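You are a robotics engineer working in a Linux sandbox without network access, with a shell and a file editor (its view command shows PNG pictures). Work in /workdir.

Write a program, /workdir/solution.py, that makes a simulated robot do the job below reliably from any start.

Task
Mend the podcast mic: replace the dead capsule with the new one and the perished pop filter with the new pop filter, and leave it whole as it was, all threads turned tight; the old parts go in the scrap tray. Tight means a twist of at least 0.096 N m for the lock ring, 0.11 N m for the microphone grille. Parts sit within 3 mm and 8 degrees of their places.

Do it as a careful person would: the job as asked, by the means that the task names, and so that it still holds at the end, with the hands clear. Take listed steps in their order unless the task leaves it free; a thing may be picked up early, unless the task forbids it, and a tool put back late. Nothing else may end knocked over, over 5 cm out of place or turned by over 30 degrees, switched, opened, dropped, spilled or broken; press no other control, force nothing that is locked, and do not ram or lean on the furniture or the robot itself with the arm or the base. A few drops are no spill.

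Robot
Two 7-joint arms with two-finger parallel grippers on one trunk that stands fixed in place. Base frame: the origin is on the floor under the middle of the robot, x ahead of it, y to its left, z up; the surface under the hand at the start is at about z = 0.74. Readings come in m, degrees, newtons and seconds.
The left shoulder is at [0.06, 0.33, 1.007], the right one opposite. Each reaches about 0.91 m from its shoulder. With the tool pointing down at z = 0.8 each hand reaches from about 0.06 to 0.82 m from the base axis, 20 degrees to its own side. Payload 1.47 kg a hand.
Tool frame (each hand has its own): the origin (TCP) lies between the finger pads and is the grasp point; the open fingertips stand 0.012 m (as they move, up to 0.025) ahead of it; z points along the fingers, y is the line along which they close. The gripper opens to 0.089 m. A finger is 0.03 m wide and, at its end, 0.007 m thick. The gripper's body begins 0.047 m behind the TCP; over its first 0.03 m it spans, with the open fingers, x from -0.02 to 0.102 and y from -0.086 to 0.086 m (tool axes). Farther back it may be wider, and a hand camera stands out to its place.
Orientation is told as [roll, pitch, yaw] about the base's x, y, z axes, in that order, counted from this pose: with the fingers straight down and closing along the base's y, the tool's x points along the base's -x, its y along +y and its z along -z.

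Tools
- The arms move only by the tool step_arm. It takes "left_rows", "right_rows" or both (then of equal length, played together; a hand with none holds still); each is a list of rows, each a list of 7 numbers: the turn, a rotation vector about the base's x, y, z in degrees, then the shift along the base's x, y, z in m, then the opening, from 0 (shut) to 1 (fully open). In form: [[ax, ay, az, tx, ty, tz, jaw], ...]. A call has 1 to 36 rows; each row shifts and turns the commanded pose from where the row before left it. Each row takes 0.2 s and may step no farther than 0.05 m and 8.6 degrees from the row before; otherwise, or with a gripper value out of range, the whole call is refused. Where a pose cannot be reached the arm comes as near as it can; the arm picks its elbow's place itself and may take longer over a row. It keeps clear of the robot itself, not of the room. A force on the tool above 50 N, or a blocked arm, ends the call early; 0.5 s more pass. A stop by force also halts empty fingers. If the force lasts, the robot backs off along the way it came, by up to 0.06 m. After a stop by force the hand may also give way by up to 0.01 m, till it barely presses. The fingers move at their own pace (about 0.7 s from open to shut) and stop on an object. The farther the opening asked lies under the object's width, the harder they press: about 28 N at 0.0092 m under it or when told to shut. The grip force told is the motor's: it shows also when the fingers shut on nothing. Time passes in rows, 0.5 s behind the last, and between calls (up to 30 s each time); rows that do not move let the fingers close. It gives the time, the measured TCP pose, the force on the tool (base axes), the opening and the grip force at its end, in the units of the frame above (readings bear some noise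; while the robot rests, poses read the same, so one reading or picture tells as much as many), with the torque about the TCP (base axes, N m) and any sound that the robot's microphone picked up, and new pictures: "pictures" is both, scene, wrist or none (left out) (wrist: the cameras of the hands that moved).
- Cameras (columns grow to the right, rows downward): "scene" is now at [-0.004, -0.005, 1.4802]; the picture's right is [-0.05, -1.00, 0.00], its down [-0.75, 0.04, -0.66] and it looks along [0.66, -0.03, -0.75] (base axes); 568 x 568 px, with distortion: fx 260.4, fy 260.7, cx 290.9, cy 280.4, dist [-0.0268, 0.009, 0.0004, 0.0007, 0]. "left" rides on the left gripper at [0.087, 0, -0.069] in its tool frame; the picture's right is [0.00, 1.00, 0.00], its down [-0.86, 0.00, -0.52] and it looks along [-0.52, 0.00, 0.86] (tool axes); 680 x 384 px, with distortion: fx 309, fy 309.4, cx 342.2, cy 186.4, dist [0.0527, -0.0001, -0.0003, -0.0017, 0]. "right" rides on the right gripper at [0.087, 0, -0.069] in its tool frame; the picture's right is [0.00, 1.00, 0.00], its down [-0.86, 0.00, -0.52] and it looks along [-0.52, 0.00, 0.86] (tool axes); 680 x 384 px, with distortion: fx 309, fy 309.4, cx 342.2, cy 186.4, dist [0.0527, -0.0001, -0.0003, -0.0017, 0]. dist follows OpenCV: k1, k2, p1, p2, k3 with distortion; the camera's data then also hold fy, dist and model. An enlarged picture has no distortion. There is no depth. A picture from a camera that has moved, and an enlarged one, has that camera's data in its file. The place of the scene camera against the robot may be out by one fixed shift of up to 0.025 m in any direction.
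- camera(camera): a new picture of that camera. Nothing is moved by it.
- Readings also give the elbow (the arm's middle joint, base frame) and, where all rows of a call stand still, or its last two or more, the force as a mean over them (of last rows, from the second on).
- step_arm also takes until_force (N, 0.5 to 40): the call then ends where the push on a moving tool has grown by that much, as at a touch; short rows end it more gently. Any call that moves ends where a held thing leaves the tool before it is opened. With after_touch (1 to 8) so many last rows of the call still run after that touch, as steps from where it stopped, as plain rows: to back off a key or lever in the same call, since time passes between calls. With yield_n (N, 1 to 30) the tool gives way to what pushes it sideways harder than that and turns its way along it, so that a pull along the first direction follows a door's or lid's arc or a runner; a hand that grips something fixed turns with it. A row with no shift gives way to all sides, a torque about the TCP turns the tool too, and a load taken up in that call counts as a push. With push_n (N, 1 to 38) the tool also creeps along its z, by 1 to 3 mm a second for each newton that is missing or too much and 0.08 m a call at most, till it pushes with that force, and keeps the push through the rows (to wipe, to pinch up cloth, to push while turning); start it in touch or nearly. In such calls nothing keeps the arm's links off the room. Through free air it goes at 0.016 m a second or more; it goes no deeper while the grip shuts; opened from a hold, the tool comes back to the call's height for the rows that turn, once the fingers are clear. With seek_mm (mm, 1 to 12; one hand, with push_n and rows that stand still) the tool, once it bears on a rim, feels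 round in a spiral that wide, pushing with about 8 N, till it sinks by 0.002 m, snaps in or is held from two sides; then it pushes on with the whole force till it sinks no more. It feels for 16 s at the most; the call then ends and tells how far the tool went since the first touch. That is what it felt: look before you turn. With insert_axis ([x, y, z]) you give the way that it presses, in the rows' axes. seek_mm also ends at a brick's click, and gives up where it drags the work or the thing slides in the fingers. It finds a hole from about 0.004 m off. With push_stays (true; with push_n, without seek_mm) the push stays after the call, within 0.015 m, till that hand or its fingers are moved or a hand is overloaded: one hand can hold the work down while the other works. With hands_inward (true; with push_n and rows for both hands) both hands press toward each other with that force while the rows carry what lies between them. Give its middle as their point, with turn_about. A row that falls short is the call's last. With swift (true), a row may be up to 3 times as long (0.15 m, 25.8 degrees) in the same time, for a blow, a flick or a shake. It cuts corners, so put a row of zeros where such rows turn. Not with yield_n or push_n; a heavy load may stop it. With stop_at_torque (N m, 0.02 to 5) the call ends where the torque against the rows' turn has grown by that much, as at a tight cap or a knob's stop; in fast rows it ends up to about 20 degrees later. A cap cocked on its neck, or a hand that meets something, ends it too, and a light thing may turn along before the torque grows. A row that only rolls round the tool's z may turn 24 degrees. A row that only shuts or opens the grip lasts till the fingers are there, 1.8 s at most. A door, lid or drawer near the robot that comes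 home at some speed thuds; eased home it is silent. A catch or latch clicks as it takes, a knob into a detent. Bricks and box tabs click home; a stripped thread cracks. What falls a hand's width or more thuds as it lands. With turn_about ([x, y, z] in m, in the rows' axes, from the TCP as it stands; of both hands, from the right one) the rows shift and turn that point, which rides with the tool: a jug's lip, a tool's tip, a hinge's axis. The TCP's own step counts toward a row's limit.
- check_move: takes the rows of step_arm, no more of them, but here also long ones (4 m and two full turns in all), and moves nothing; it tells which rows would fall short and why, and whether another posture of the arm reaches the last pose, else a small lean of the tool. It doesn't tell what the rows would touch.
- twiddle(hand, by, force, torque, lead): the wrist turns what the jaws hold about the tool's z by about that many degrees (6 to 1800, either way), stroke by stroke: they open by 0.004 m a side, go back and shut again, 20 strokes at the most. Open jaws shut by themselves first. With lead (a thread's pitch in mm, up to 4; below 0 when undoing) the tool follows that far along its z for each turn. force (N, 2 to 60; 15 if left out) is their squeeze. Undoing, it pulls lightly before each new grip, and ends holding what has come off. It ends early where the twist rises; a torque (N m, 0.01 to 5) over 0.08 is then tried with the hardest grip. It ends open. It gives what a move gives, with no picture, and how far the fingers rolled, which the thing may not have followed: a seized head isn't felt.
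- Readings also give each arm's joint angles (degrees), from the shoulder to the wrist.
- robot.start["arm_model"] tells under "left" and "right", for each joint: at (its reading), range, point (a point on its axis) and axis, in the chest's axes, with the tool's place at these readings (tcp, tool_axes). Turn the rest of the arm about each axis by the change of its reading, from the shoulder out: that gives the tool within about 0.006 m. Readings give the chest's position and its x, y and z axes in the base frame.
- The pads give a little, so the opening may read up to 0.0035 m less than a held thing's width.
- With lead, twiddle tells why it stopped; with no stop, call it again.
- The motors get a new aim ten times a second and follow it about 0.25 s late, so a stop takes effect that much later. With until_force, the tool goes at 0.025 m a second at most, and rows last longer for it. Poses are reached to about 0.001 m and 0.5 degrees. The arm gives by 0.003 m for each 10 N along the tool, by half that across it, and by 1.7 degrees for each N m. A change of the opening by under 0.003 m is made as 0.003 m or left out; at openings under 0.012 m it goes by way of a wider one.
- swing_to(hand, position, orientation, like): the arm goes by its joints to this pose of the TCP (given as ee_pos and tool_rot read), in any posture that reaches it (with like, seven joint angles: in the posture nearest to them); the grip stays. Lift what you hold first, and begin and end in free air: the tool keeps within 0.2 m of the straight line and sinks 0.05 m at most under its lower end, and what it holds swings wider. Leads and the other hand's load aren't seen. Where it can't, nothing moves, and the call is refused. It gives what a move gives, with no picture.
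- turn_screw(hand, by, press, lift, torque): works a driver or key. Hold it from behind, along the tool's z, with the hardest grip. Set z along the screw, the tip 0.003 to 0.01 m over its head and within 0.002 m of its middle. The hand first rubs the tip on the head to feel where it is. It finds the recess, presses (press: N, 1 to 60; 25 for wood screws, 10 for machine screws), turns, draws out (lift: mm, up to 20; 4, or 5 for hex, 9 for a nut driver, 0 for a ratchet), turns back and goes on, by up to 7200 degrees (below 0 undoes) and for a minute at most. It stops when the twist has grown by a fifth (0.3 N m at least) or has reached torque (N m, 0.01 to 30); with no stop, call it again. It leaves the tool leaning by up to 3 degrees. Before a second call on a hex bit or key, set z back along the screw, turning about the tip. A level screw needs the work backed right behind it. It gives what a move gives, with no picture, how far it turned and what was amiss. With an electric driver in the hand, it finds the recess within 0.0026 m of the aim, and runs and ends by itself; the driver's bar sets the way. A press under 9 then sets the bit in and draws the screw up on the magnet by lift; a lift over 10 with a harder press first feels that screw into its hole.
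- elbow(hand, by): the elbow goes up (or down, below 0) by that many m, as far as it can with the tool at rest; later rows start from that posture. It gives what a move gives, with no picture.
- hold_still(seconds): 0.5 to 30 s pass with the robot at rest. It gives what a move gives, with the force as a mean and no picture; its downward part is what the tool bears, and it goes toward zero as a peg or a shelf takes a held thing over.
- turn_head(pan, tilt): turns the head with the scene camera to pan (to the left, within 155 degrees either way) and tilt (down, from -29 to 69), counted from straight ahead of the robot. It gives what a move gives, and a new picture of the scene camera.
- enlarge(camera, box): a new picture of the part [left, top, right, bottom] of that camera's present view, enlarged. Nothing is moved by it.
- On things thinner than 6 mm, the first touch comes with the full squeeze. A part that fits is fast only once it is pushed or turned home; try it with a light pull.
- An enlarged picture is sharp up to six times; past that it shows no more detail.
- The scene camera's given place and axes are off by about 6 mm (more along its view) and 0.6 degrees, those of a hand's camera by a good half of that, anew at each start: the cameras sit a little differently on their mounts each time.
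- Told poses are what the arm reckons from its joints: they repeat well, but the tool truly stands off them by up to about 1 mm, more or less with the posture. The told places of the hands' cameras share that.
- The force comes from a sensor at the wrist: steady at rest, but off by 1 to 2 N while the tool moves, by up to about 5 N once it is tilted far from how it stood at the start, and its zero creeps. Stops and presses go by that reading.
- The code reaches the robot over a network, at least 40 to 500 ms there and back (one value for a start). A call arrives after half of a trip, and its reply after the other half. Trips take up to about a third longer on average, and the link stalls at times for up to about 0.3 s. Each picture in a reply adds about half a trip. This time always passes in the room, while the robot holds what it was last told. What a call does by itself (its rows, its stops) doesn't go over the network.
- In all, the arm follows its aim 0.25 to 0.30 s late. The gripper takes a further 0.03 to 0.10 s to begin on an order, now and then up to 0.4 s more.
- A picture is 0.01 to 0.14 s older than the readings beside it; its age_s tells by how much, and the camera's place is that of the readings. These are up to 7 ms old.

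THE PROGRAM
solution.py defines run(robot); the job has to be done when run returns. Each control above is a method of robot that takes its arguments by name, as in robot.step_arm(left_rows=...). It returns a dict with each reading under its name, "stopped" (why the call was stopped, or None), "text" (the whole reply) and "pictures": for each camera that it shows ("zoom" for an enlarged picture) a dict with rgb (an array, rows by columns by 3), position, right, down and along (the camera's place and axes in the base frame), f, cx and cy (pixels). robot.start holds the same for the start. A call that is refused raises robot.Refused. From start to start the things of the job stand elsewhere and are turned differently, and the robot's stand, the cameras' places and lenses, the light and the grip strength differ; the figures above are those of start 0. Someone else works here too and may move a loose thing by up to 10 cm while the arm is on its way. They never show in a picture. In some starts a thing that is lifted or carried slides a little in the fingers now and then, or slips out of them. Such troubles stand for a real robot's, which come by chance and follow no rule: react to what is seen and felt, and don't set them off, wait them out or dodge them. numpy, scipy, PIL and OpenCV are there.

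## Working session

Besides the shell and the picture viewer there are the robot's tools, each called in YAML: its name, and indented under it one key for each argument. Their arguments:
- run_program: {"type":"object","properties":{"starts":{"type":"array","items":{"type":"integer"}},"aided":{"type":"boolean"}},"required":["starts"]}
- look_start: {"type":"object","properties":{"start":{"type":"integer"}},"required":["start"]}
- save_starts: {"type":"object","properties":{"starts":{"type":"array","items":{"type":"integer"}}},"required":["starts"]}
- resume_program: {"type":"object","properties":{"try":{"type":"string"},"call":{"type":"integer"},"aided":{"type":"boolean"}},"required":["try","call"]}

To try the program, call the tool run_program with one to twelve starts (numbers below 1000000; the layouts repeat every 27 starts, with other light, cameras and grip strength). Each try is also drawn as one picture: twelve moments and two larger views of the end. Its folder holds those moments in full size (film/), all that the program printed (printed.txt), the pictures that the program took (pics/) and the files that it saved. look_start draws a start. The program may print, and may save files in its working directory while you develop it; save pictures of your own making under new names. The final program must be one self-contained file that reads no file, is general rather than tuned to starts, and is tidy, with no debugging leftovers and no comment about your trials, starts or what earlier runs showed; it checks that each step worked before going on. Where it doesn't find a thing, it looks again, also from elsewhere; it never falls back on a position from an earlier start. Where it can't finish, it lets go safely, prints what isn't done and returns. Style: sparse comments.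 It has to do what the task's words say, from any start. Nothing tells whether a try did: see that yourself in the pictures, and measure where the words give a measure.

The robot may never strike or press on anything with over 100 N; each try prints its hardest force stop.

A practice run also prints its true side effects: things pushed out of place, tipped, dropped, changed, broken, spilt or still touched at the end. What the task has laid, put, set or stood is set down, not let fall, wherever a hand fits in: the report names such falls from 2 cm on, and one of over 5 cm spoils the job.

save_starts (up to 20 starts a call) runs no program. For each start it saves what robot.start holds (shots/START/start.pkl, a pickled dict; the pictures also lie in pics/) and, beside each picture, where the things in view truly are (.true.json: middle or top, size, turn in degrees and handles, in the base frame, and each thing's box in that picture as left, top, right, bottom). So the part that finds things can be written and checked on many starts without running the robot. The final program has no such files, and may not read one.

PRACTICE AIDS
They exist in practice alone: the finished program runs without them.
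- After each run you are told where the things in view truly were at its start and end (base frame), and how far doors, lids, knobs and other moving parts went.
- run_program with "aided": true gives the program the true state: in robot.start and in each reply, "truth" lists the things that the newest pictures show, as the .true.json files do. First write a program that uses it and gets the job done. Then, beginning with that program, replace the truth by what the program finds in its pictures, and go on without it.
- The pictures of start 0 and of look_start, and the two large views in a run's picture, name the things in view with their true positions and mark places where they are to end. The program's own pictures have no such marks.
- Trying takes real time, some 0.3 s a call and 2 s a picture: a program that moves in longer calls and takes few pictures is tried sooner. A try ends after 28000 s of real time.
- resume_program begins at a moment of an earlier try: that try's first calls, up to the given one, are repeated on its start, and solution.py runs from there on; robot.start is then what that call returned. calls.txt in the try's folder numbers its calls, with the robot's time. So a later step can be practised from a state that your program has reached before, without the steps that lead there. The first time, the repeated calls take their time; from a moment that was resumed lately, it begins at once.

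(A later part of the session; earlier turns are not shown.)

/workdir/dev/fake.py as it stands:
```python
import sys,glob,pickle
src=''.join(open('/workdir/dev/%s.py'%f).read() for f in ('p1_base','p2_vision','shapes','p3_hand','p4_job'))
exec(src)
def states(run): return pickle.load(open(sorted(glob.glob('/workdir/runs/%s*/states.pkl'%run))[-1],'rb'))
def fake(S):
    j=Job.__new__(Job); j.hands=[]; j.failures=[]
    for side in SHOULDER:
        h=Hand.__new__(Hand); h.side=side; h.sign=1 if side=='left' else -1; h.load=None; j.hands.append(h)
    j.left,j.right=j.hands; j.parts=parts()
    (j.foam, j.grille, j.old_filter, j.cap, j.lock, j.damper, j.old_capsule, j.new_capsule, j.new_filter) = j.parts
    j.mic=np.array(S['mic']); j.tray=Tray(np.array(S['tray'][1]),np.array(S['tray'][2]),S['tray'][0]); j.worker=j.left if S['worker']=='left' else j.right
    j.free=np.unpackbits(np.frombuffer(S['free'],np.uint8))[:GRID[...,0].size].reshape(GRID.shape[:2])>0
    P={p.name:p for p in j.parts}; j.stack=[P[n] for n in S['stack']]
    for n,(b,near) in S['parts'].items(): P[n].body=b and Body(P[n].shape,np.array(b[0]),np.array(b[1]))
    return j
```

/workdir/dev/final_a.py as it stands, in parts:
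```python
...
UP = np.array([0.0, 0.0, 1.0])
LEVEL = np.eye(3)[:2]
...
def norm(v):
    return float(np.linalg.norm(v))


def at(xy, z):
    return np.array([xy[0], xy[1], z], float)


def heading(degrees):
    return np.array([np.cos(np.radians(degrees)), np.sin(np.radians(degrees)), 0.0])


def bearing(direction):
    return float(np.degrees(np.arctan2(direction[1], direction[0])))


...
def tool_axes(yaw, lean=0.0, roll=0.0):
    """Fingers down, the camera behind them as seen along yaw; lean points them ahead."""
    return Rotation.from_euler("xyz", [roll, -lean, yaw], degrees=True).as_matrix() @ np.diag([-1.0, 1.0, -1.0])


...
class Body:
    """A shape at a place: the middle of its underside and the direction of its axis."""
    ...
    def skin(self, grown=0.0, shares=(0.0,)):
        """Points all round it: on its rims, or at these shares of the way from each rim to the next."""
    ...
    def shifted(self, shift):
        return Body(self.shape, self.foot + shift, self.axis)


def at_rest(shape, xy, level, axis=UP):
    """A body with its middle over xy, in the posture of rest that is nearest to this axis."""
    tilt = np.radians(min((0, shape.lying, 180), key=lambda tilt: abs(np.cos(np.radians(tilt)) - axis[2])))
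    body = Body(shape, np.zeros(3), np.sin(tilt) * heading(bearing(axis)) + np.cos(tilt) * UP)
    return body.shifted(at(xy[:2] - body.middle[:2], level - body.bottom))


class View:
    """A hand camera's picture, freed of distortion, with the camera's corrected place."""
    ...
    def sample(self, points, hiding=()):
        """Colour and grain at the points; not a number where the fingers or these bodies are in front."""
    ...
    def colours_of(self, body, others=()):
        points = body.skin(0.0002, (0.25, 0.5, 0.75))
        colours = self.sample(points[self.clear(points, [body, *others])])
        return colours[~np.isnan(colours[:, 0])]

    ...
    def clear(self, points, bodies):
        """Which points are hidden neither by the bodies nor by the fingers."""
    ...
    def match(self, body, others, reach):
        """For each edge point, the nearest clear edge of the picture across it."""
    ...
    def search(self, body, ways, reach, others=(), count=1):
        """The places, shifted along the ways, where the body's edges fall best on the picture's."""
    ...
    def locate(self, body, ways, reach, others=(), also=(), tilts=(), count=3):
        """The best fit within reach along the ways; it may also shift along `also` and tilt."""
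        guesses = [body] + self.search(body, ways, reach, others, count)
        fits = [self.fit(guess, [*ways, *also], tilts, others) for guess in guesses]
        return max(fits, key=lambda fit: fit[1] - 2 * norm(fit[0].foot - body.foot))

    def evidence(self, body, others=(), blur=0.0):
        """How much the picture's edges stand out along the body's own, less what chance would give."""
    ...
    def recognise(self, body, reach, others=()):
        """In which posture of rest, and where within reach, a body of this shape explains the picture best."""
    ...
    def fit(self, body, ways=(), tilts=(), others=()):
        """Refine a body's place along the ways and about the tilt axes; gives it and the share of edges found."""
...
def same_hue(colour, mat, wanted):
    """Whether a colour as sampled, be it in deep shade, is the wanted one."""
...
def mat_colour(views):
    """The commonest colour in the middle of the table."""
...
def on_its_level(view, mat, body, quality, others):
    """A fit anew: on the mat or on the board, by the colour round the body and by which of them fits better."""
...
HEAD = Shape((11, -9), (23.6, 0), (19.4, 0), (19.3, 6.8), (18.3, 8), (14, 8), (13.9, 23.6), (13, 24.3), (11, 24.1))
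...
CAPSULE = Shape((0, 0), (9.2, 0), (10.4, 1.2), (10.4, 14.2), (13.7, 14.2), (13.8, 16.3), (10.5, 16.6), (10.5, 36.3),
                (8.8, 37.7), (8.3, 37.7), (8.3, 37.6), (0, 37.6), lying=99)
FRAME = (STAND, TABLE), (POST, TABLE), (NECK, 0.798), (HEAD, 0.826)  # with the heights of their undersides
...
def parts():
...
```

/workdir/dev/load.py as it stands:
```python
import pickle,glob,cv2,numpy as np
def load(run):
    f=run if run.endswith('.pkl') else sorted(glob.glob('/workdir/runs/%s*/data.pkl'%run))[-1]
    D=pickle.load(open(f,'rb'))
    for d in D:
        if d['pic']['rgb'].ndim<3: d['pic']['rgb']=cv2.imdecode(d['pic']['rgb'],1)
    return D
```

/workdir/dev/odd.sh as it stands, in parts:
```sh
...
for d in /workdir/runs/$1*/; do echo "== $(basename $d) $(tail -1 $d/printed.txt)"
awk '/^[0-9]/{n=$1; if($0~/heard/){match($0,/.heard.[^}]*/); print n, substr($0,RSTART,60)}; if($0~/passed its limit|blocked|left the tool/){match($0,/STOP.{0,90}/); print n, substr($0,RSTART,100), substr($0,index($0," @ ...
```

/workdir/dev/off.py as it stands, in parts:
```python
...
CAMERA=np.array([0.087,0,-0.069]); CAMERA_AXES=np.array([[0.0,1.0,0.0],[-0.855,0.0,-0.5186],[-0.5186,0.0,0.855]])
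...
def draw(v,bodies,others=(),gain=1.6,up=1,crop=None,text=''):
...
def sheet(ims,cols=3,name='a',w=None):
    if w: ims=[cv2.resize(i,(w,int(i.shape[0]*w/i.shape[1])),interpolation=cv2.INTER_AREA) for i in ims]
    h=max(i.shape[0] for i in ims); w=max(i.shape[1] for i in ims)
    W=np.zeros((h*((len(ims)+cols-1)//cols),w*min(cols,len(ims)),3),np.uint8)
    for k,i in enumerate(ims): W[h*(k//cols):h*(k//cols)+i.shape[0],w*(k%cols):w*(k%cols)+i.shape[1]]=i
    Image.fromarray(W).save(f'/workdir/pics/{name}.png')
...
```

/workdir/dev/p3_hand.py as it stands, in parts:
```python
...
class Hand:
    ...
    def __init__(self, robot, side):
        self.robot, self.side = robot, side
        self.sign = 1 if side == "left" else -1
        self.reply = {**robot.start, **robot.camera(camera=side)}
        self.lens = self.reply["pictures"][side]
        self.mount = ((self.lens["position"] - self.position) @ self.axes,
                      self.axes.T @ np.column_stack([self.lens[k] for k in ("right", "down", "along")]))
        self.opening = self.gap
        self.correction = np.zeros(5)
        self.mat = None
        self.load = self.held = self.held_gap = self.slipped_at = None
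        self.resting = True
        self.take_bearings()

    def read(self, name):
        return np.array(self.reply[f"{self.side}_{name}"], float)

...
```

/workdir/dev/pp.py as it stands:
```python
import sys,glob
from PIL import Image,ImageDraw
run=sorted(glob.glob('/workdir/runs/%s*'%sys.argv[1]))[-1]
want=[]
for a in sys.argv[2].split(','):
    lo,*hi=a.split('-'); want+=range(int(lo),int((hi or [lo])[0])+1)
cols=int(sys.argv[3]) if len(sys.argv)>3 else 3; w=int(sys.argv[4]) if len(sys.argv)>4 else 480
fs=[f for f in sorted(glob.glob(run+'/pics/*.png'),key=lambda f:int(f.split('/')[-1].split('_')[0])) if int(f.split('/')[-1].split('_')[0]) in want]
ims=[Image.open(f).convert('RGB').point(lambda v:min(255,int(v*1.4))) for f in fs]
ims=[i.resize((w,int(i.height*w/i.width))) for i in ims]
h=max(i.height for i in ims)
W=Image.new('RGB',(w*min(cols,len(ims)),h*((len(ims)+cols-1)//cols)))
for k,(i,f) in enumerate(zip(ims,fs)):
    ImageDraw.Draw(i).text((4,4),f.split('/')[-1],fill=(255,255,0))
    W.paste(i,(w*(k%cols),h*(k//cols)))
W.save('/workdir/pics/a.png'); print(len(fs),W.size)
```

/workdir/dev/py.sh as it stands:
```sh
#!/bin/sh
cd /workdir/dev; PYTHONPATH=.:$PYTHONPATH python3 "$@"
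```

View /workdir/pics/a.png

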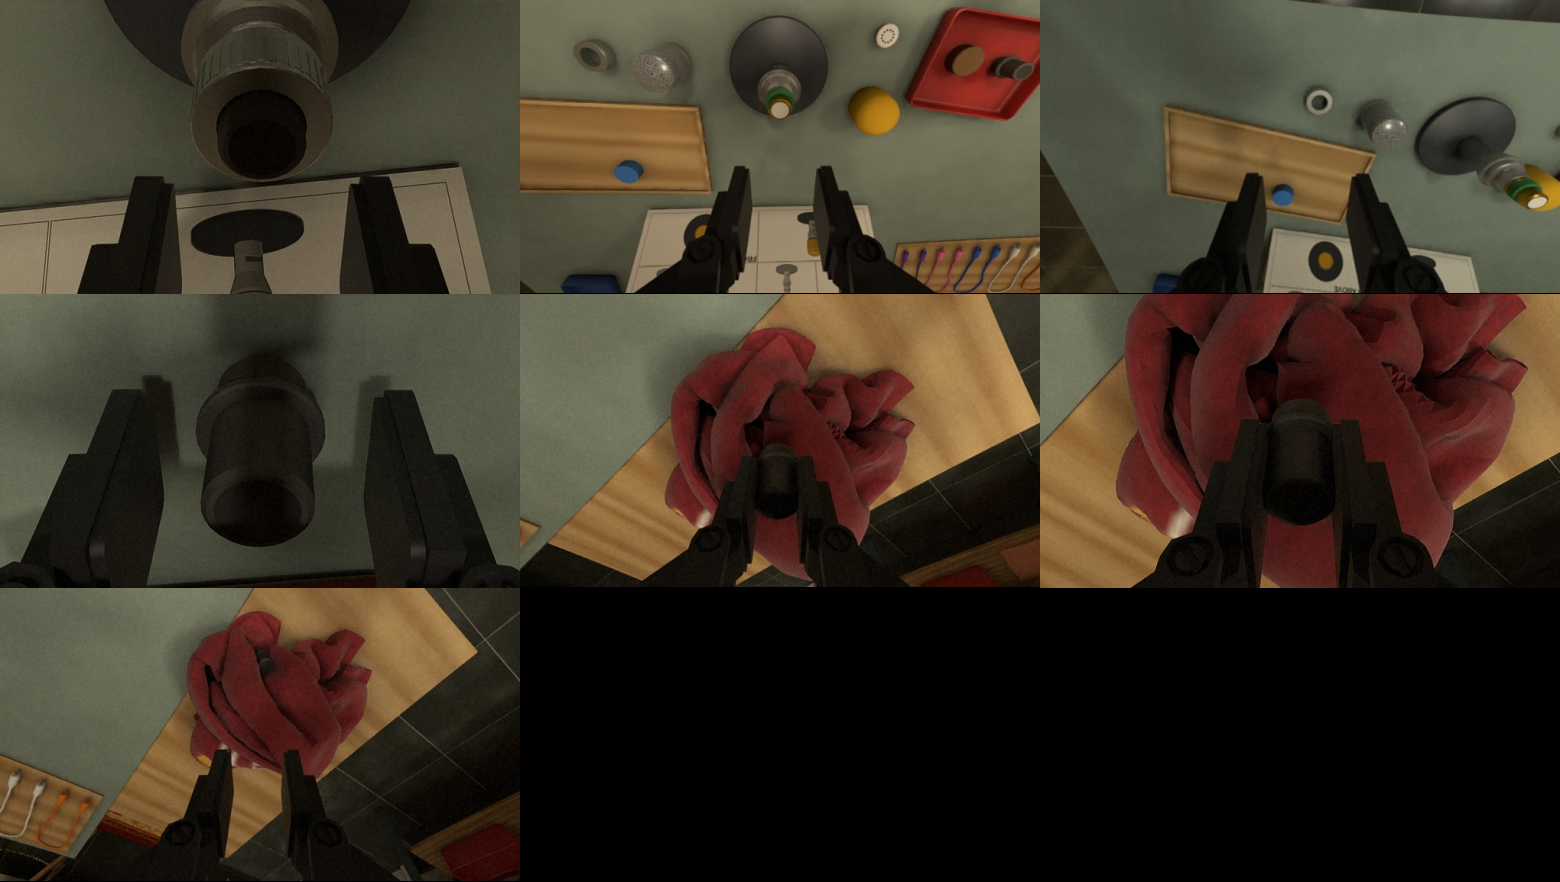

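```bash
cd /workdir/dev; ./py.sh pp.py 068_start23 9-15,228-262 4 400
```

```text
20 (1600, 1130)
```

View /workdir/pics/a.png

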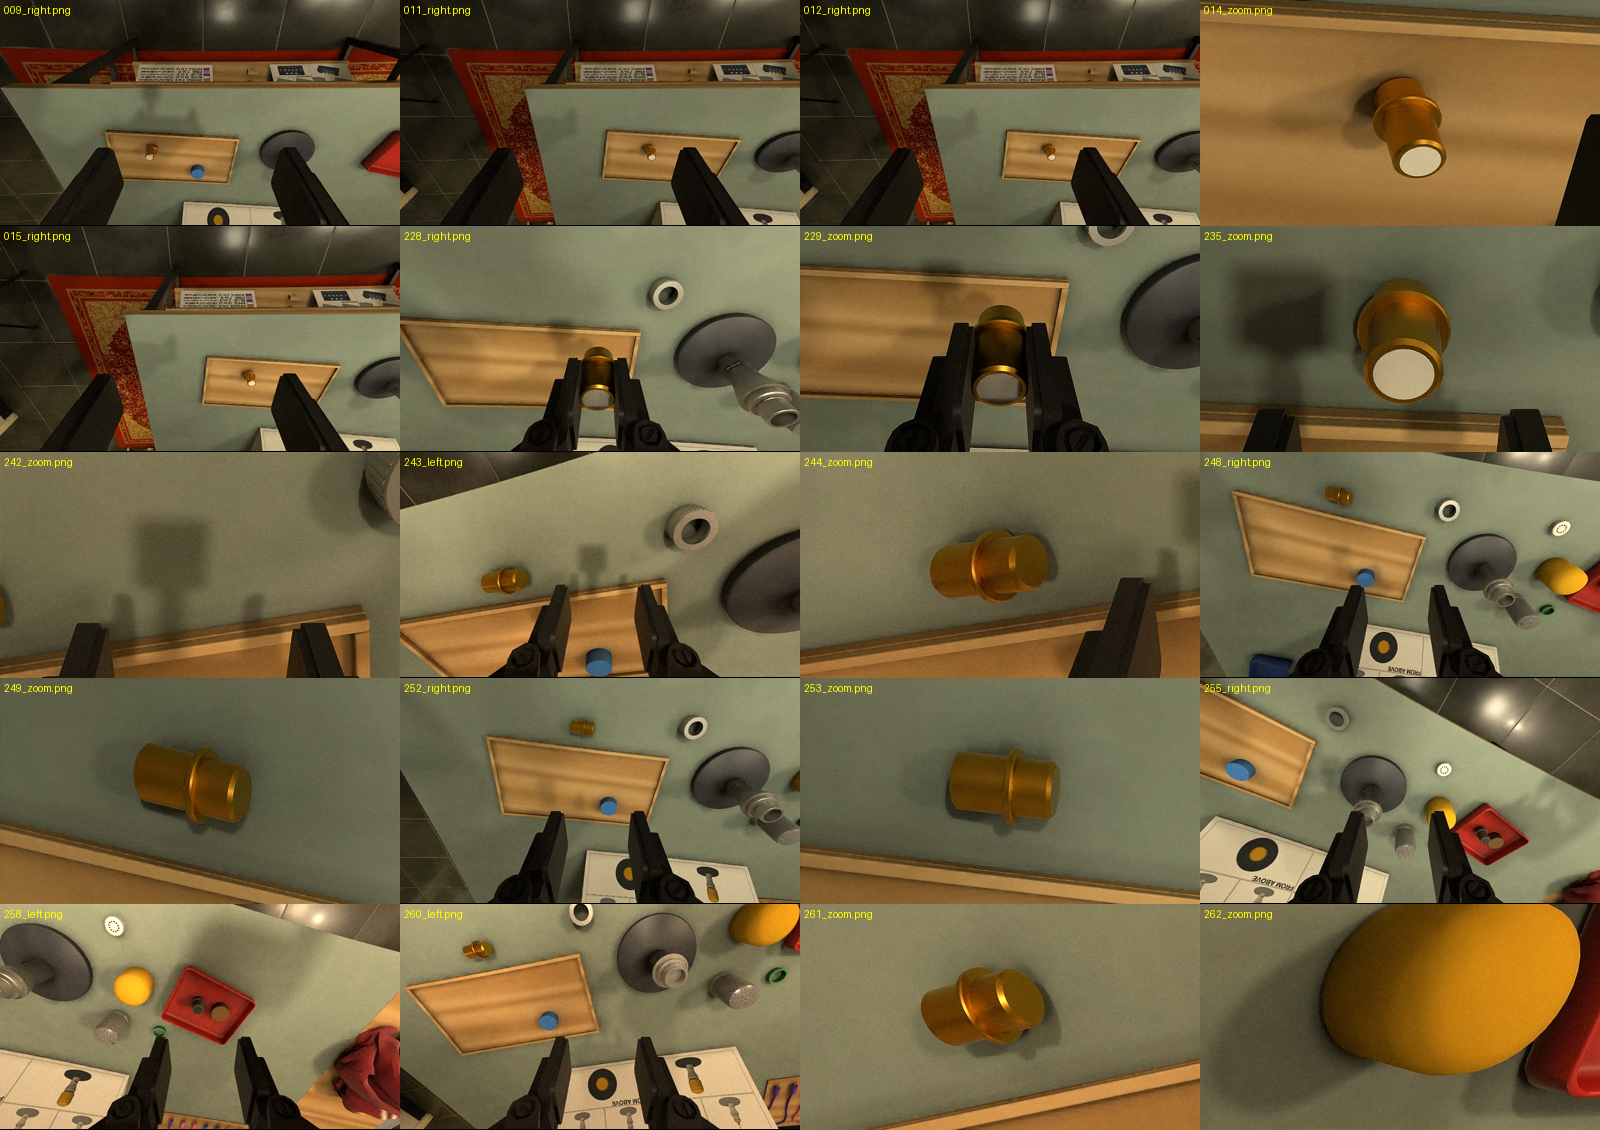

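```bash
cd /workdir/dev; cat ../runs/068_start23/pics/249_zoom.json; echo; cat > /tmp/a.py <<'E'
exec(open('/workdir/dev/off.py').read())
def jv(run,name,gap=0.044):
    d=json.load(open(f'/workdir/runs/{run}/pics/{name}.json')); d['rgb']=np.array(Image.open(f'/workdir/runs/{run}/pics/{name}.png').convert('RGB'))
    A=np.column_stack([d[k] for k in('right','down','along')]); 
    return View(d,np.array(d['position'])+[0,0,1],np.eye(3),gap,(np.array([0,0,-1.]),A),np.zeros(5))
ims=[]
for n in ('244_zoom','249_zoom','253_zoom','261_zoom'):
    v=jv('068_start23',n); v.in_fingers=lambda p:np.zeros(p.shape[:-1],bool)
    b,q=v.recognise(Body(CAPSULE,np.array([0.562,-0.201,0.74])),0.02)
    b2,q2=v.fit(b,np.eye(3),[UP,np.cross(b.axis,UP)])
    print(n,b.posture,round(bearing(b.axis)),b.middle,round(q,2),round(v.evidence(b),1),'| free',b2.middle*1000,round(b2.tilt),round(q2,2),round(v.evidence(b2),1))
    ims+=[draw(v,[b],crop=0.035,text=n),draw(v,[b2],crop=0.035,text='free')]
sheet(ims,4,w=380)
E
./py.sh /tmp/a.py
```

```text
{"position": [0.477, -0.1154, 1.0699], "right": [-0.1666, 0.9861, -0.0012], "down": [0.8426, 0.143, 0.5192], "along": [0.512, 0.0855, -0.8547], "f": 1347.8, "cx": 782.3, "cy": 659.4, "age_s": 0.111}
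244_zoom lying -92 [ 0.56 -0.2   0.75] 0.83 5.6 | free [ 562.98 -200.33  754.87] 99 0.88 5.9
249_zoom lying -92 [ 0.56 -0.21  0.75] 0.78 4.1 | free [ 556.91 -204.05  759.67] 98 0.83 6.2
253_zoom lying -92 [ 0.56 -0.2   0.75] 0.74 2.8 | free [ 556.73 -203.12  759.41] 100 0.82 5.8
261_zoom lying -92 [ 0.56 -0.2   0.75] 0.88 6.3 | free [ 563.35 -200.8   753.63] 99 0.89 6.3
```

```bash
cd /workdir/dev; cat >> /tmp/a.py <<'E'
def mat(names):
    vs=[jv('068_start23',n) for n in names]
    return mat_colour(vs)
M={'r':mat(['009_right','011_right']),'l':mat(['004_left','006_left'])}; print(M)
P=parts()[7]
for n,h in (('244_zoom','l'),('249_zoom','r'),('253_zoom','r'),('261_zoom','l')):
    v=jv('068_start23',n); v.in_fingers=lambda p:np.zeros(p.shape[:-1],bool)
    for z in (0.74,):
        b0=Body(CAPSULE,np.array([0.562,-0.201,z]))
        f=v.locate(b0,LEVEL,0.015); f2=on_its_level(v,M[h],*f,())
        b,q=on_its_level(v,M[h],*v.recognise(b0,0.015),())
        c=np.median(v.colours_of(b),0)
        print(n,'upright q %.2f %.2f'%(f[1],f2[1]),b.posture,b.bottom,round(q,2),round(v.evidence(b),1),c-M[h],same_hue(c,M[h],P.colour))
E
./py.sh /tmp/a.py
```

```text
244_zoom lying -92 [ 0.56 -0.2   0.75] 0.83 5.6 | free [ 562.98 -200.33  754.87] 99 0.88 5.9
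249_zoom lying -92 [ 0.56 -0.21  0.75] 0.78 4.1 | free [ 556.91 -204.05  759.67] 98 0.83 6.2
253_zoom lying -92 [ 0.56 -0.2   0.75] 0.74 2.8 | free [ 556.73 -203.12  759.41] 100 0.82 5.8
261_zoom lying -92 [ 0.56 -0.2   0.75] 0.88 6.3 | free [ 563.35 -200.8   753.63] 99 0.89 6.3
{'r': array([-0.02, -0.24,  4.51,  0.  ]), 'l': array([ 0.05, -0.29,  4.65,  0.  ])}
244_zoom upright q 0.64 0.64 lying 0.74 0.82 5.1 [ 0.29 -0.9  -1.    0.03] True
249_zoom upright q 0.65 0.65 lying 0.74 0.76 3.7 [ 0.26 -0.69 -0.79  0.03] True
253_zoom upright q 0.61 0.61 lying 0.74 0.74 3.1 [ 0.26 -0.52 -0.61  0.04] True
261_zoom upright q 0.71 0.71 lying 0.74 0.88 6.3 [ 0.28 -0.98 -0.86  0.03] True
```

```bash
cd /workdir/dev; ls ../runs/068_start20/pics | grep png | sort -n | sed -n '48,90p' | tr '\n' ' '; ./py.sh pp.py 068_start20 225-300 5 320
```

```text
190_zoom.png 193_right.png 194_zoom.png 200_zoom.png 204_zoom.png 209_zoom.png 212_right.png 213_zoom.png 218_zoom.png 224_zoom.png 226_zoom.png 231_left.png 232_zoom.png 238_zoom.png 243_zoom.png 245_zoom.png 252_left.png 253_zoom.png 258_zoom.png 264_right.png 265_zoom.png 268_zoom.png 270_zoom.png 275_zoom.png 276_zoom.png 282_zoom.png 286_zoom.png 291_zoom.png 294_right.png 295_zoom.png 300_zoom.png 302_zoom.png 304_zoom.png 309_zoom.png 310_zoom.png 318_zoom.png 323_zoom.png 325_zoom.png 330_zoom.png 331_zoom.png 339_zoom.png 344_zoom.png 346_zoom.png 21 (1600, 905)
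```

View /workdir/runs/068_start22/film.png

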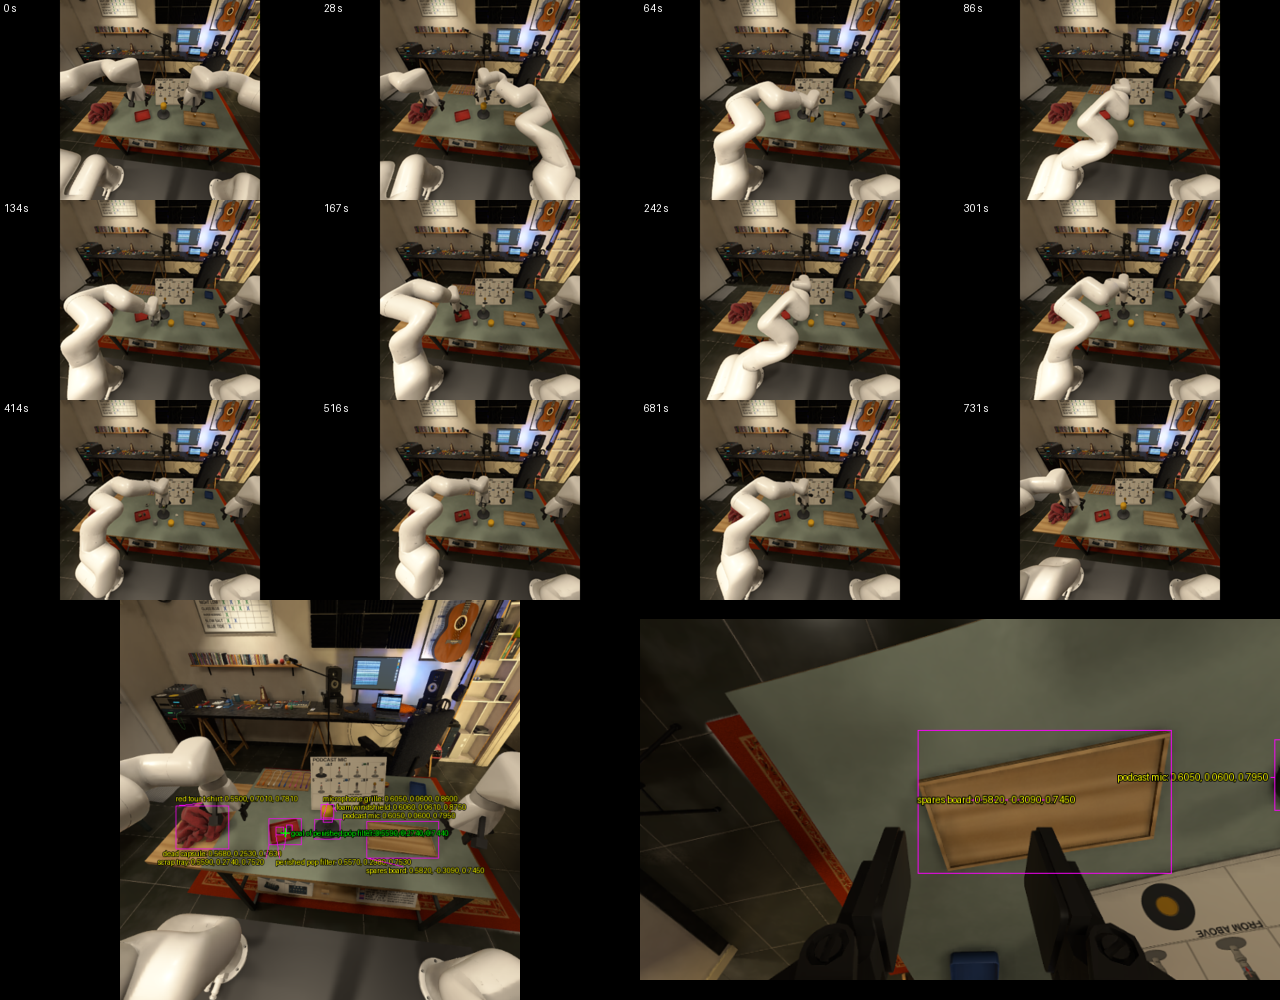

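View /workdir/pics/a.png

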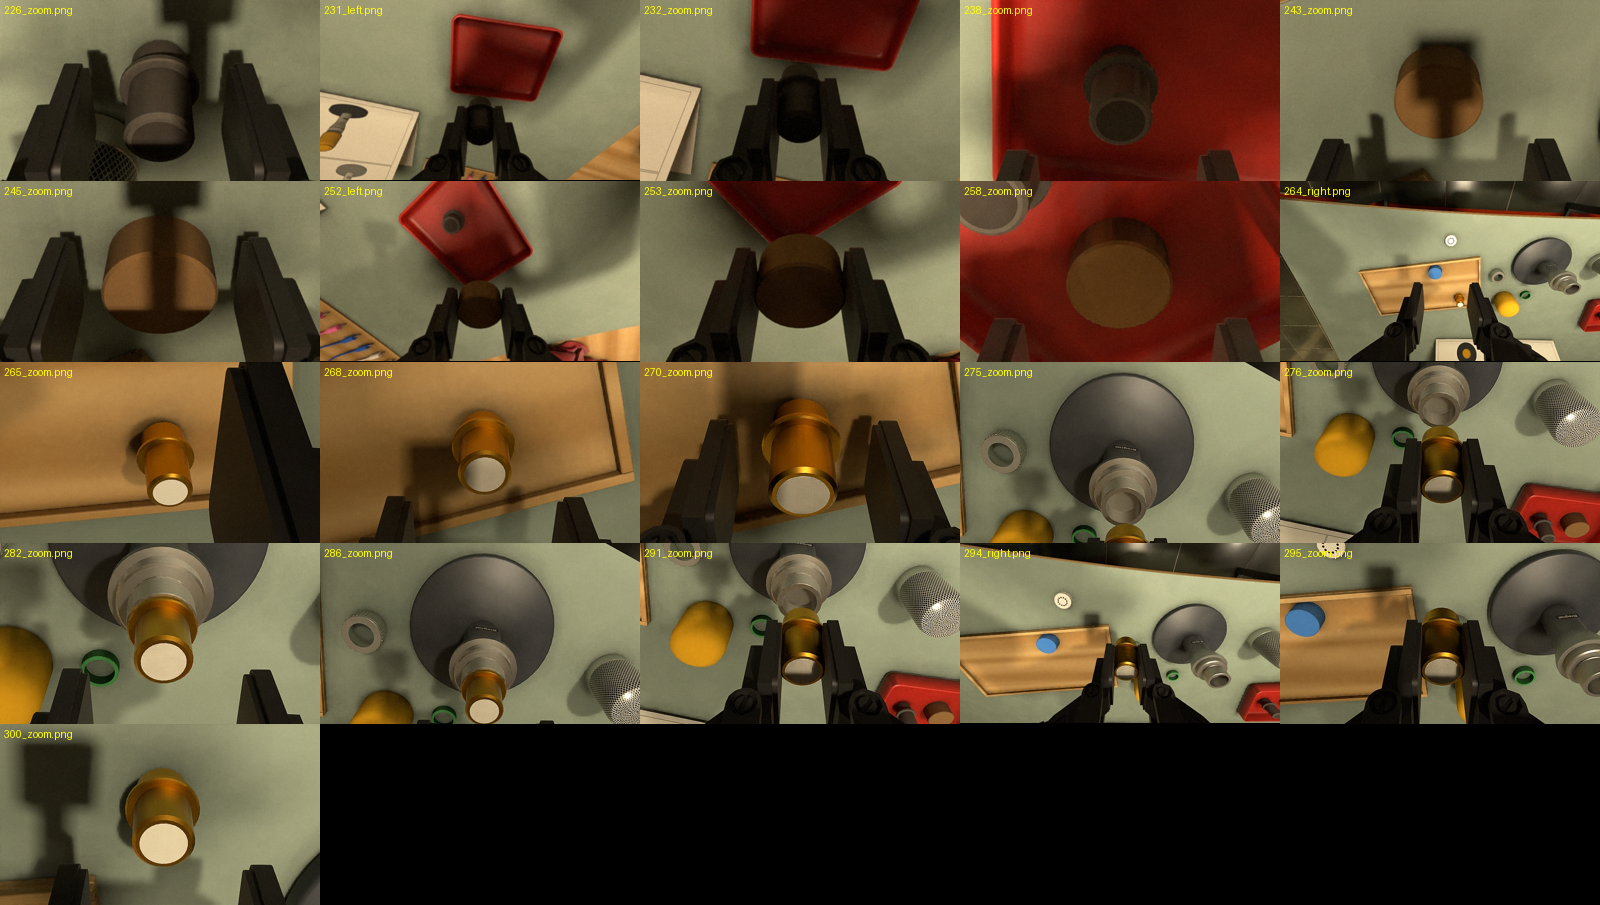

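```bash
cd /workdir/dev; cat > jv.py <<'E'
exec(open('/workdir/dev/off.py').read())
def jv(run,name,gap=0.044):
    d=json.load(open(f'/workdir/runs/{run}/pics/{name}.json')); d['rgb']=np.array(Image.open(f'/workdir/runs/{run}/pics/{name}.png').convert('RGB'))
    A=np.column_stack([d[k] for k in('right','down','along')]); T=A@CAMERA_AXES
    return View(d,np.array(d['position'])-T@CAMERA,T,gap,(CAMERA,CAMERA_AXES.T),np.zeros(5))
E
cat > /tmp/a.py <<'E'
exec(open('/workdir/dev/jv.py').read())
R='068_start20'; mat=mat_colour([jv(R,n,.089) for n in ('009_right','011_right')]) if os.path.exists(f'/workdir/runs/{R}/pics/011_right.png') else None
ims=[]; P=parts()[7]; print(mat)
for n in ('282_zoom','310_zoom'):
    v=jv(R,n); m=np.array([.537,.0505])
    c=Body(CAPSULE,at(m,.836)); h,q=v.locate(Body(HEAD,at(m,.826)),np.eye(3),.01,[c]); print('head',h.foot*1000,q)
    off=h.foot-at(m,.826); others=[Body(s,at(m,z)+off) for s,z in FRAME]; c=c.shifted(off)
    f,q=v.locate(c.shifted(.003*UP),[UP],.008,others,also=[v.tool[:,1]])
    col=np.median(v.colours_of(f,others),0)
    print(n,(f.foot-c.foot)*1000,q,col-mat,same_hue(col,mat,P.colour))
    ims.append(draw(v,[f,h],crop=.04,gain=1.2))
sheet(ims,2)
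E
./py.sh /tmp/a.py; ls ../runs/068_start20/pics | head -24 | tr '\n' ' '
```

```text
[-0.   -0.25  4.76  0.  ]
head [538.67  55.67 819.77] 0.8088404687666689
282_zoom [-0.04  0.08  1.13] 0.8664818963247995 [ 0.14 -0.19 -0.51  0.04] False
head [538.6   55.81 820.27] 0.8344242893692932
310_zoom [-0.01  0.03 -2.1 ] 0.4964020416669498 [ 0.14 -0.04 -0.66  0.05] False
000_left.json 000_left.png 000_right.json 000_right.png 000_scene.json 000_scene.png 001_left.json 001_left.png 002_right.json 002_right.png 004_left.json 004_left.png 006_left.json 006_left.png 009_right.json 009_right.png 011_right.json 011_right.png 012_right.json 012_right.png 014_zoom.json 014_zoom.png 015_zoom.json 015_zoom.png 
```

```bash
cd /workdir/dev; cat > /tmp/col.py <<'E'
import re,glob,sys
exec(open('/workdir/dev/fake.py').read())
from load import load
np.set_printoptions(precision=2,suppress=True)
PARTS={p.name:p for p in parts()}
def cols(v,b,others,inner):
    P=b.skin(0.0002,(.25,.5,.75)); L=(P-b.foot)@b.axes; P=P[np.hypot(L[:,0],L[:,1])>inner*b.shape.radius]
    c=v.sample(P[v.clear(P,[b,*others])]); return c[~np.isnan(c[:,0])]
for run in sys.argv[1:]:
  for d in sorted(glob.glob('/workdir/runs/%s*'%run)):
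    try: D=load(d.split('/')[-1])
    except Exception: continue
    for line in open(d+'/log.txt'):
        m=re.search(r' pic(\d+)',line)
        if m and line[0].isdigit(): pic=int(m.group(1)); n=line.split()[0]
        m=re.match(r'# MIC \[(.*?)\]',line)
        if m: mic=np.array(eval(m.group(1)))
        m=re.match(r'# SIGHT (.*) True (\w+) (-?\d+) (\[.*?\]) err(\[.*?\])',line); m2=re.match(r'# ONMIC (.*?) (-?[\d.e-]+) ',line)
        if m:
            if norm(eval(m.group(5)))>6: continue
            part=PARTS[m.group(1)]; mid=np.array(eval(m.group(4)))
            ax={'upright':UP,'flipped':-UP,'lying':heading(int(m.group(3)))}[m.group(2)]
            b=at_rest(part.shape,mid,0.74,ax); b=b.shifted(mid-b.middle); others=[]; kind=m.group(2)
        elif m2:
            part=PARTS[m2.group(1)]; b=Body(part.shape,at(mic,part.seat)); others=[Body(s,at(mic,z)) for s,z in FRAME]; kind='onmic'
        else: continue
        x=D[pic]; r=x['rot']; v=View(x['pic'],x['pos'],tool_axes(r[2],-r[1],r[0]),x['gap'],x['mount'],x['correction'])
        out=[]
        for inner in (0,.5):
            c=cols(v,b,others,inner)
            if len(c)<6: out.append('few'); continue
            md=np.median(c,0); ok=same_hue(md,x['mat'],part.colour) and (part.name!='grille' or np.percentile(c[:,3],90)>.16)
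            out.append('%s %s'%('ok' if ok else 'NO',(md-x['mat'])[:3]))
        print(d[-11:],n,part.name.replace(' ','_'),kind,*out,flush=True)
E
(./py.sh /tmp/col.py 061 063 065 > /tmp/c1.txt &  ./py.sh /tmp/col.py 062 064 059 060 > /tmp/c2.txt; wait); cat /tmp/c1.txt /tmp/c2.txt > /tmp/c.txt; wc -l /tmp/c.txt; grep -E 'NO|few' /tmp/c.txt; grep new_capsule /tmp/c.txt | grep onmic
```

```text
581 /tmp/c.txt
061_start12 253 damping_ring onmic NO [ 0.09 -0.42 -0.64] NO [ 0.09 -0.42 -0.64]
061_start13 251 damping_ring onmic NO [-0.04 -0.39 -0.77] NO [-0.04 -0.39 -0.77]
061_start14 239 damping_ring onmic NO [-0.01 -0.4  -0.79] NO [-0.01 -0.4  -0.79]
063_start17 238 new_capsule onmic NO [ 0.19 -0.16 -0.39] ok [ 0.39 -0.91 -0.72]
063_start17 257 damping_ring onmic NO [-0.06 -0.44 -0.8 ] NO [-0.06 -0.44 -0.8 ]
063_start18 257 damping_ring onmic NO [-0.09 -0.4  -0.75] NO [-0.09 -0.4  -0.75]
063_start19 255 damping_ring onmic NO [-0.   -0.37 -0.68] NO [-0.   -0.37 -0.68]
/065_start6 239 damping_ring onmic NO [-0.   -0.41 -0.82] NO [-0.   -0.41 -0.82]
/065_start6 253 damping_ring onmic NO [ 0.09 -0.43 -0.6 ] NO [ 0.09 -0.43 -0.6 ]
/065_start6 286 damping_ring onmic NO [-0.06 -0.4  -0.84] NO [-0.06 -0.4  -0.84]
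/065_start9 455 damping_ring onmic NO [ 0.04 -0.41 -0.75] NO [ 0.04 -0.41 -0.75]
062_start15 239 damping_ring onmic NO [ 0.06 -0.42 -0.62] NO [ 0.06 -0.42 -0.62]
062_start16 267 damping_ring onmic NO [ 0.02 -0.4  -0.79] NO [ 0.02 -0.4  -0.79]
062_start17 250 damping_ring onmic NO [-0.1  -0.42 -0.81] NO [-0.1  -0.42 -0.81]
061_start12 235 new_capsule onmic ok [ 0.21 -0.32 -0.4 ] ok [ 0.4  -0.88 -0.78]
061_start13 234 new_capsule onmic ok [ 0.22 -0.37 -0.64] ok [ 0.38 -0.89 -0.94]
061_start14 222 new_capsule onmic ok [ 0.17 -0.26 -0.51] ok [ 0.38 -0.77 -0.79]
063_start17 238 new_capsule onmic NO [ 0.19 -0.16 -0.39] ok [ 0.39 -0.91 -0.72]
063_start18 240 new_capsule onmic ok [ 0.21 -0.29 -0.58] ok [ 0.4  -0.87 -0.77]
063_start19 238 new_capsule onmic ok [ 0.2  -0.32 -0.48] ok [ 0.4  -0.88 -0.87]
/065_start1 261 new_capsule onmic ok [ 0.18 -0.19 -0.66] ok [ 0.39 -0.75 -0.89]
/065_start6 220 new_capsule onmic ok [ 0.19 -0.22 -0.55] ok [ 0.44 -0.91 -0.93]
/065_start9 438 new_capsule onmic ok [ 0.16 -0.22 -0.43] ok [ 0.41 -0.91 -0.87]
062_start15 222 new_capsule onmic ok [ 0.22 -0.3  -0.44] ok [ 0.39 -0.92 -0.76]
062_start16 250 new_capsule onmic ok [ 0.19 -0.3  -0.45] ok [ 0.4  -0.86 -0.84]
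062_start17 233 new_capsule onmic ok [ 0.21 -0.32 -0.56] ok [ 0.42 -0.95 -0.85]
/064_start6 222 new_capsule onmic ok [ 0.22 -0.31 -0.47] ok [ 0.42 -0.93 -0.81]
```

```bash
cd /workdir; for p in 'damping ring' 'lock ring' 'resonator cap' 'new pop filter' grille 'foam windshield'; do echo "== $p"; grep -h "^# ONMIC $p" runs/06[0-5]*/log.txt | sed -E 's/.*ONMIC [a-z ]* (None|-?[0-9.e-]+) .*(q[0-9.]+) .*(col.*)/\1 \2 \3/' | cut -c1-70 | paste - - ; done
```

```text
== damping ring
0.0028 q0.87 col[-0.43, -0.43, -0.76, 0.06] n28 True	0.0014 q0.94 col[-0.42, -0.43, -0.94, 0.05] n32 True
0.0016 q0.87 col[-0.32, -0.43, -0.82, 0.04] n35 True	0.0018 q0.89 col[-0.42, -0.43, -0.7, 0.04] n35 True
0.0019 q0.93 col[-0.39, -0.4, -0.8, 0.04] n32 True	0.0 q0.97 col[-0.45, -0.42, -0.97, 0.05] n31 True
0.0005 q0.96 col[-0.4, -0.42, -0.87, 0.05] n32 True	0.0 q0.97 col[-0.42, -0.42, -0.86, 0.05] n31 True
0.0015 q0.91 col[-0.38, -0.39, -0.79, 0.06] n31 True	-0.0026 q0.89 col[-0.48, -0.42, -0.88, 0.06] n31 True
0.0015 q0.85 col[-0.4, -0.44, -0.93, 0.05] n29 True	0.0023 q0.84 col[-0.42, -0.44, -0.75, 0.06] n28 True
0.001 q0.87 col[-0.39, -0.43, -0.97, 0.06] n28 True	0.0016 q0.94 col[-0.41, -0.41, -0.81, 0.04] n33 True
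== lock ring
-0.0006 q0.93 col[0.16, -0.04, -0.37, 0.04] n71 True	-0.0004 q0.94 col[0.15, -0.07, -0.56, 0.03] n71 True
-0.0002 q0.82 col[0.16, -0.07, -0.73, 0.03] n66 True	-0.0005 q0.89 col[0.15, -0.02, -0.48, 0.03] n67 True
-0.0 q0.89 col[0.05, -0.0, -0.4, 0.08] n68 True	0.0031 q0.92 col[0.12, -0.02, -0.64, 0.04] n81 True
0.0004 q0.91 col[0.17, -0.07, -0.55, 0.03] n72 True	0.0004 q0.88 col[0.08, 0.0, -0.43, 0.07] n73 True
0.0006 q0.86 col[0.07, 0.01, -0.26, 0.06] n74 True	0.0039 q0.92 col[0.12, -0.04, -0.62, 0.05] n80 True
-0.0019 q0.88 col[0.15, -0.03, -0.79, 0.05] n66 True	0.0001 q0.89 col[0.09, -0.01, -0.43, 0.06] n69 True
-0.0006 q0.91 col[0.17, -0.06, -0.56, 0.03] n66 True	
== resonator cap
0.0012 q0.95 col[0.11, 0.02, 0.14, 0.06] n72 True	0.0001 q0.99 col[0.11, 0.02, -0.02, 0.05] n73 True
0.0005 q0.91 col[0.13, -0.02, -0.33, 0.05] n75 True	-0.0002 q0.93 col[0.12, 0.0, -0.01, 0.06] n75 True
0.0018 q0.92 col[0.11, 0.03, 0.07, 0.05] n73 True	0.0009 q0.95 col[0.12, 0.0, -0.09, 0.05] n75 True
0.0009 q0.97 col[0.12, 0.01, 0.07, 0.05] n75 True	0.0014 q0.93 col[0.1, 0.03, -0.2, 0.05] n72 True
0.0038 q0.54 col[0.14, -0.0, -1.36, 0.07] n72 True	0.0001 q0.96 col[0.14, -0.04, -0.55, 0.05] n72 True
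0.0016 q0.87 col[0.15, -0.04, -0.45, 0.05] n72 True	0.0 q0.99 col[0.11, 0.03, 0.03, 0.07] n73 True
== new pop filter
0.0003 q0.96 col[-0.4, 0.49, -0.38, 0.02] n72 True	-0.0004 q0.97 col[-0.41, 0.49, -0.67, 0.01] n70 True
0.001 q0.78 col[-0.39, 0.46, -0.72, 0.02] n69 True	-0.0 q0.86 col[-0.4, 0.48, -0.47, 0.01] n69 True
0.0013 q0.91 col[-0.41, 0.51, -0.39, 0.01] n72 True	-0.0001 q0.95 col[-0.39, 0.47, -0.56, 0.01] n69 True
0.0008 q0.97 col[-0.4, 0.48, -0.57, 0.01] n72 True	0.0013 q0.83 col[-0.4, 0.5, -0.62, 0.01] n72 True
0.0002 q0.97 col[-0.38, 0.43, -1.17, 0.03] n72 True	0.001 q0.91 col[-0.38, 0.45, -0.66, 0.01] n72 True
0.0001 q0.96 col[-0.41, 0.5, -0.53, 0.01] n72 True	
== grille
-0.0 q0.74 col[0.09, 0.02, -0.37, 0.21] n224 True	0.0003 q0.77 col[0.09, 0.02, -0.55, 0.2] n224 True
0.0013 q0.74 col[0.1, 0.0, -0.67, 0.21] n218 True	-0.0003 q0.74 col[0.1, 0.02, -0.4, 0.2] n219 True
0.0015 q0.82 col[0.09, 0.02, -0.4, 0.23] n224 True	0.0008 q0.83 col[0.11, 0.0, -0.48, 0.24] n222 True
0.0011 q0.82 col[0.1, 0.01, -0.51, 0.23] n224 True	0.0013 q0.79 col[0.09, 0.03, -0.49, 0.2] n219 True
0.0007 q0.81 col[0.1, 0.01, -0.59, 0.29] n218 True	0.0038 q0.83 col[0.11, 0.0, -0.58, 0.22] n224 True
0.0 q0.78 col[0.1, 0.01, -0.49, 0.19] n219 True	0.0003 q0.79 col[0.1, 0.01, -0.55, 0.29] n224 True
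== foam windshield
-0.0006 q0.64 col[0.34, -1.13, -0.53, 0.03] n204 True	0.0013 q0.89 col[0.34, -1.14, -0.6, 0.01] n207 True
0.0002 q0.98 col[0.34, -1.14, -0.62, 0.01] n207 True	0.0009 q0.94 col[0.35, -1.06, -0.67, 0.02] n207 True
0.0007 q0.98 col[0.35, -1.16, -0.4, 0.02] n207 True	0.0 q0.97 col[0.34, -1.1, -0.52, 0.01] n208 True
0.0012 q0.87 col[0.35, -1.15, -0.6, 0.01] n207 True	0.0009 q0.96 col[0.35, -1.14, -0.59, 0.02] n208 True
0.0008 q0.97 col[0.33, -1.1, -0.71, 0.02] n206 True	0.0006 q0.98 col[0.35, -0.96, -0.69, 0.03] n208 True
0.0005 q0.94 col[0.35, -0.96, -0.64, 0.03] n208 True	0.0009 q0.98 col[0.35, -0.97, -0.65, 0.03] n208 True
0.0011 q0.95 col[0.34, -1.11, -0.6, 0.01] n208 True	0.0007 q0.99 col[0.34, -1.09, -0.47, 0.01] n208 True
```

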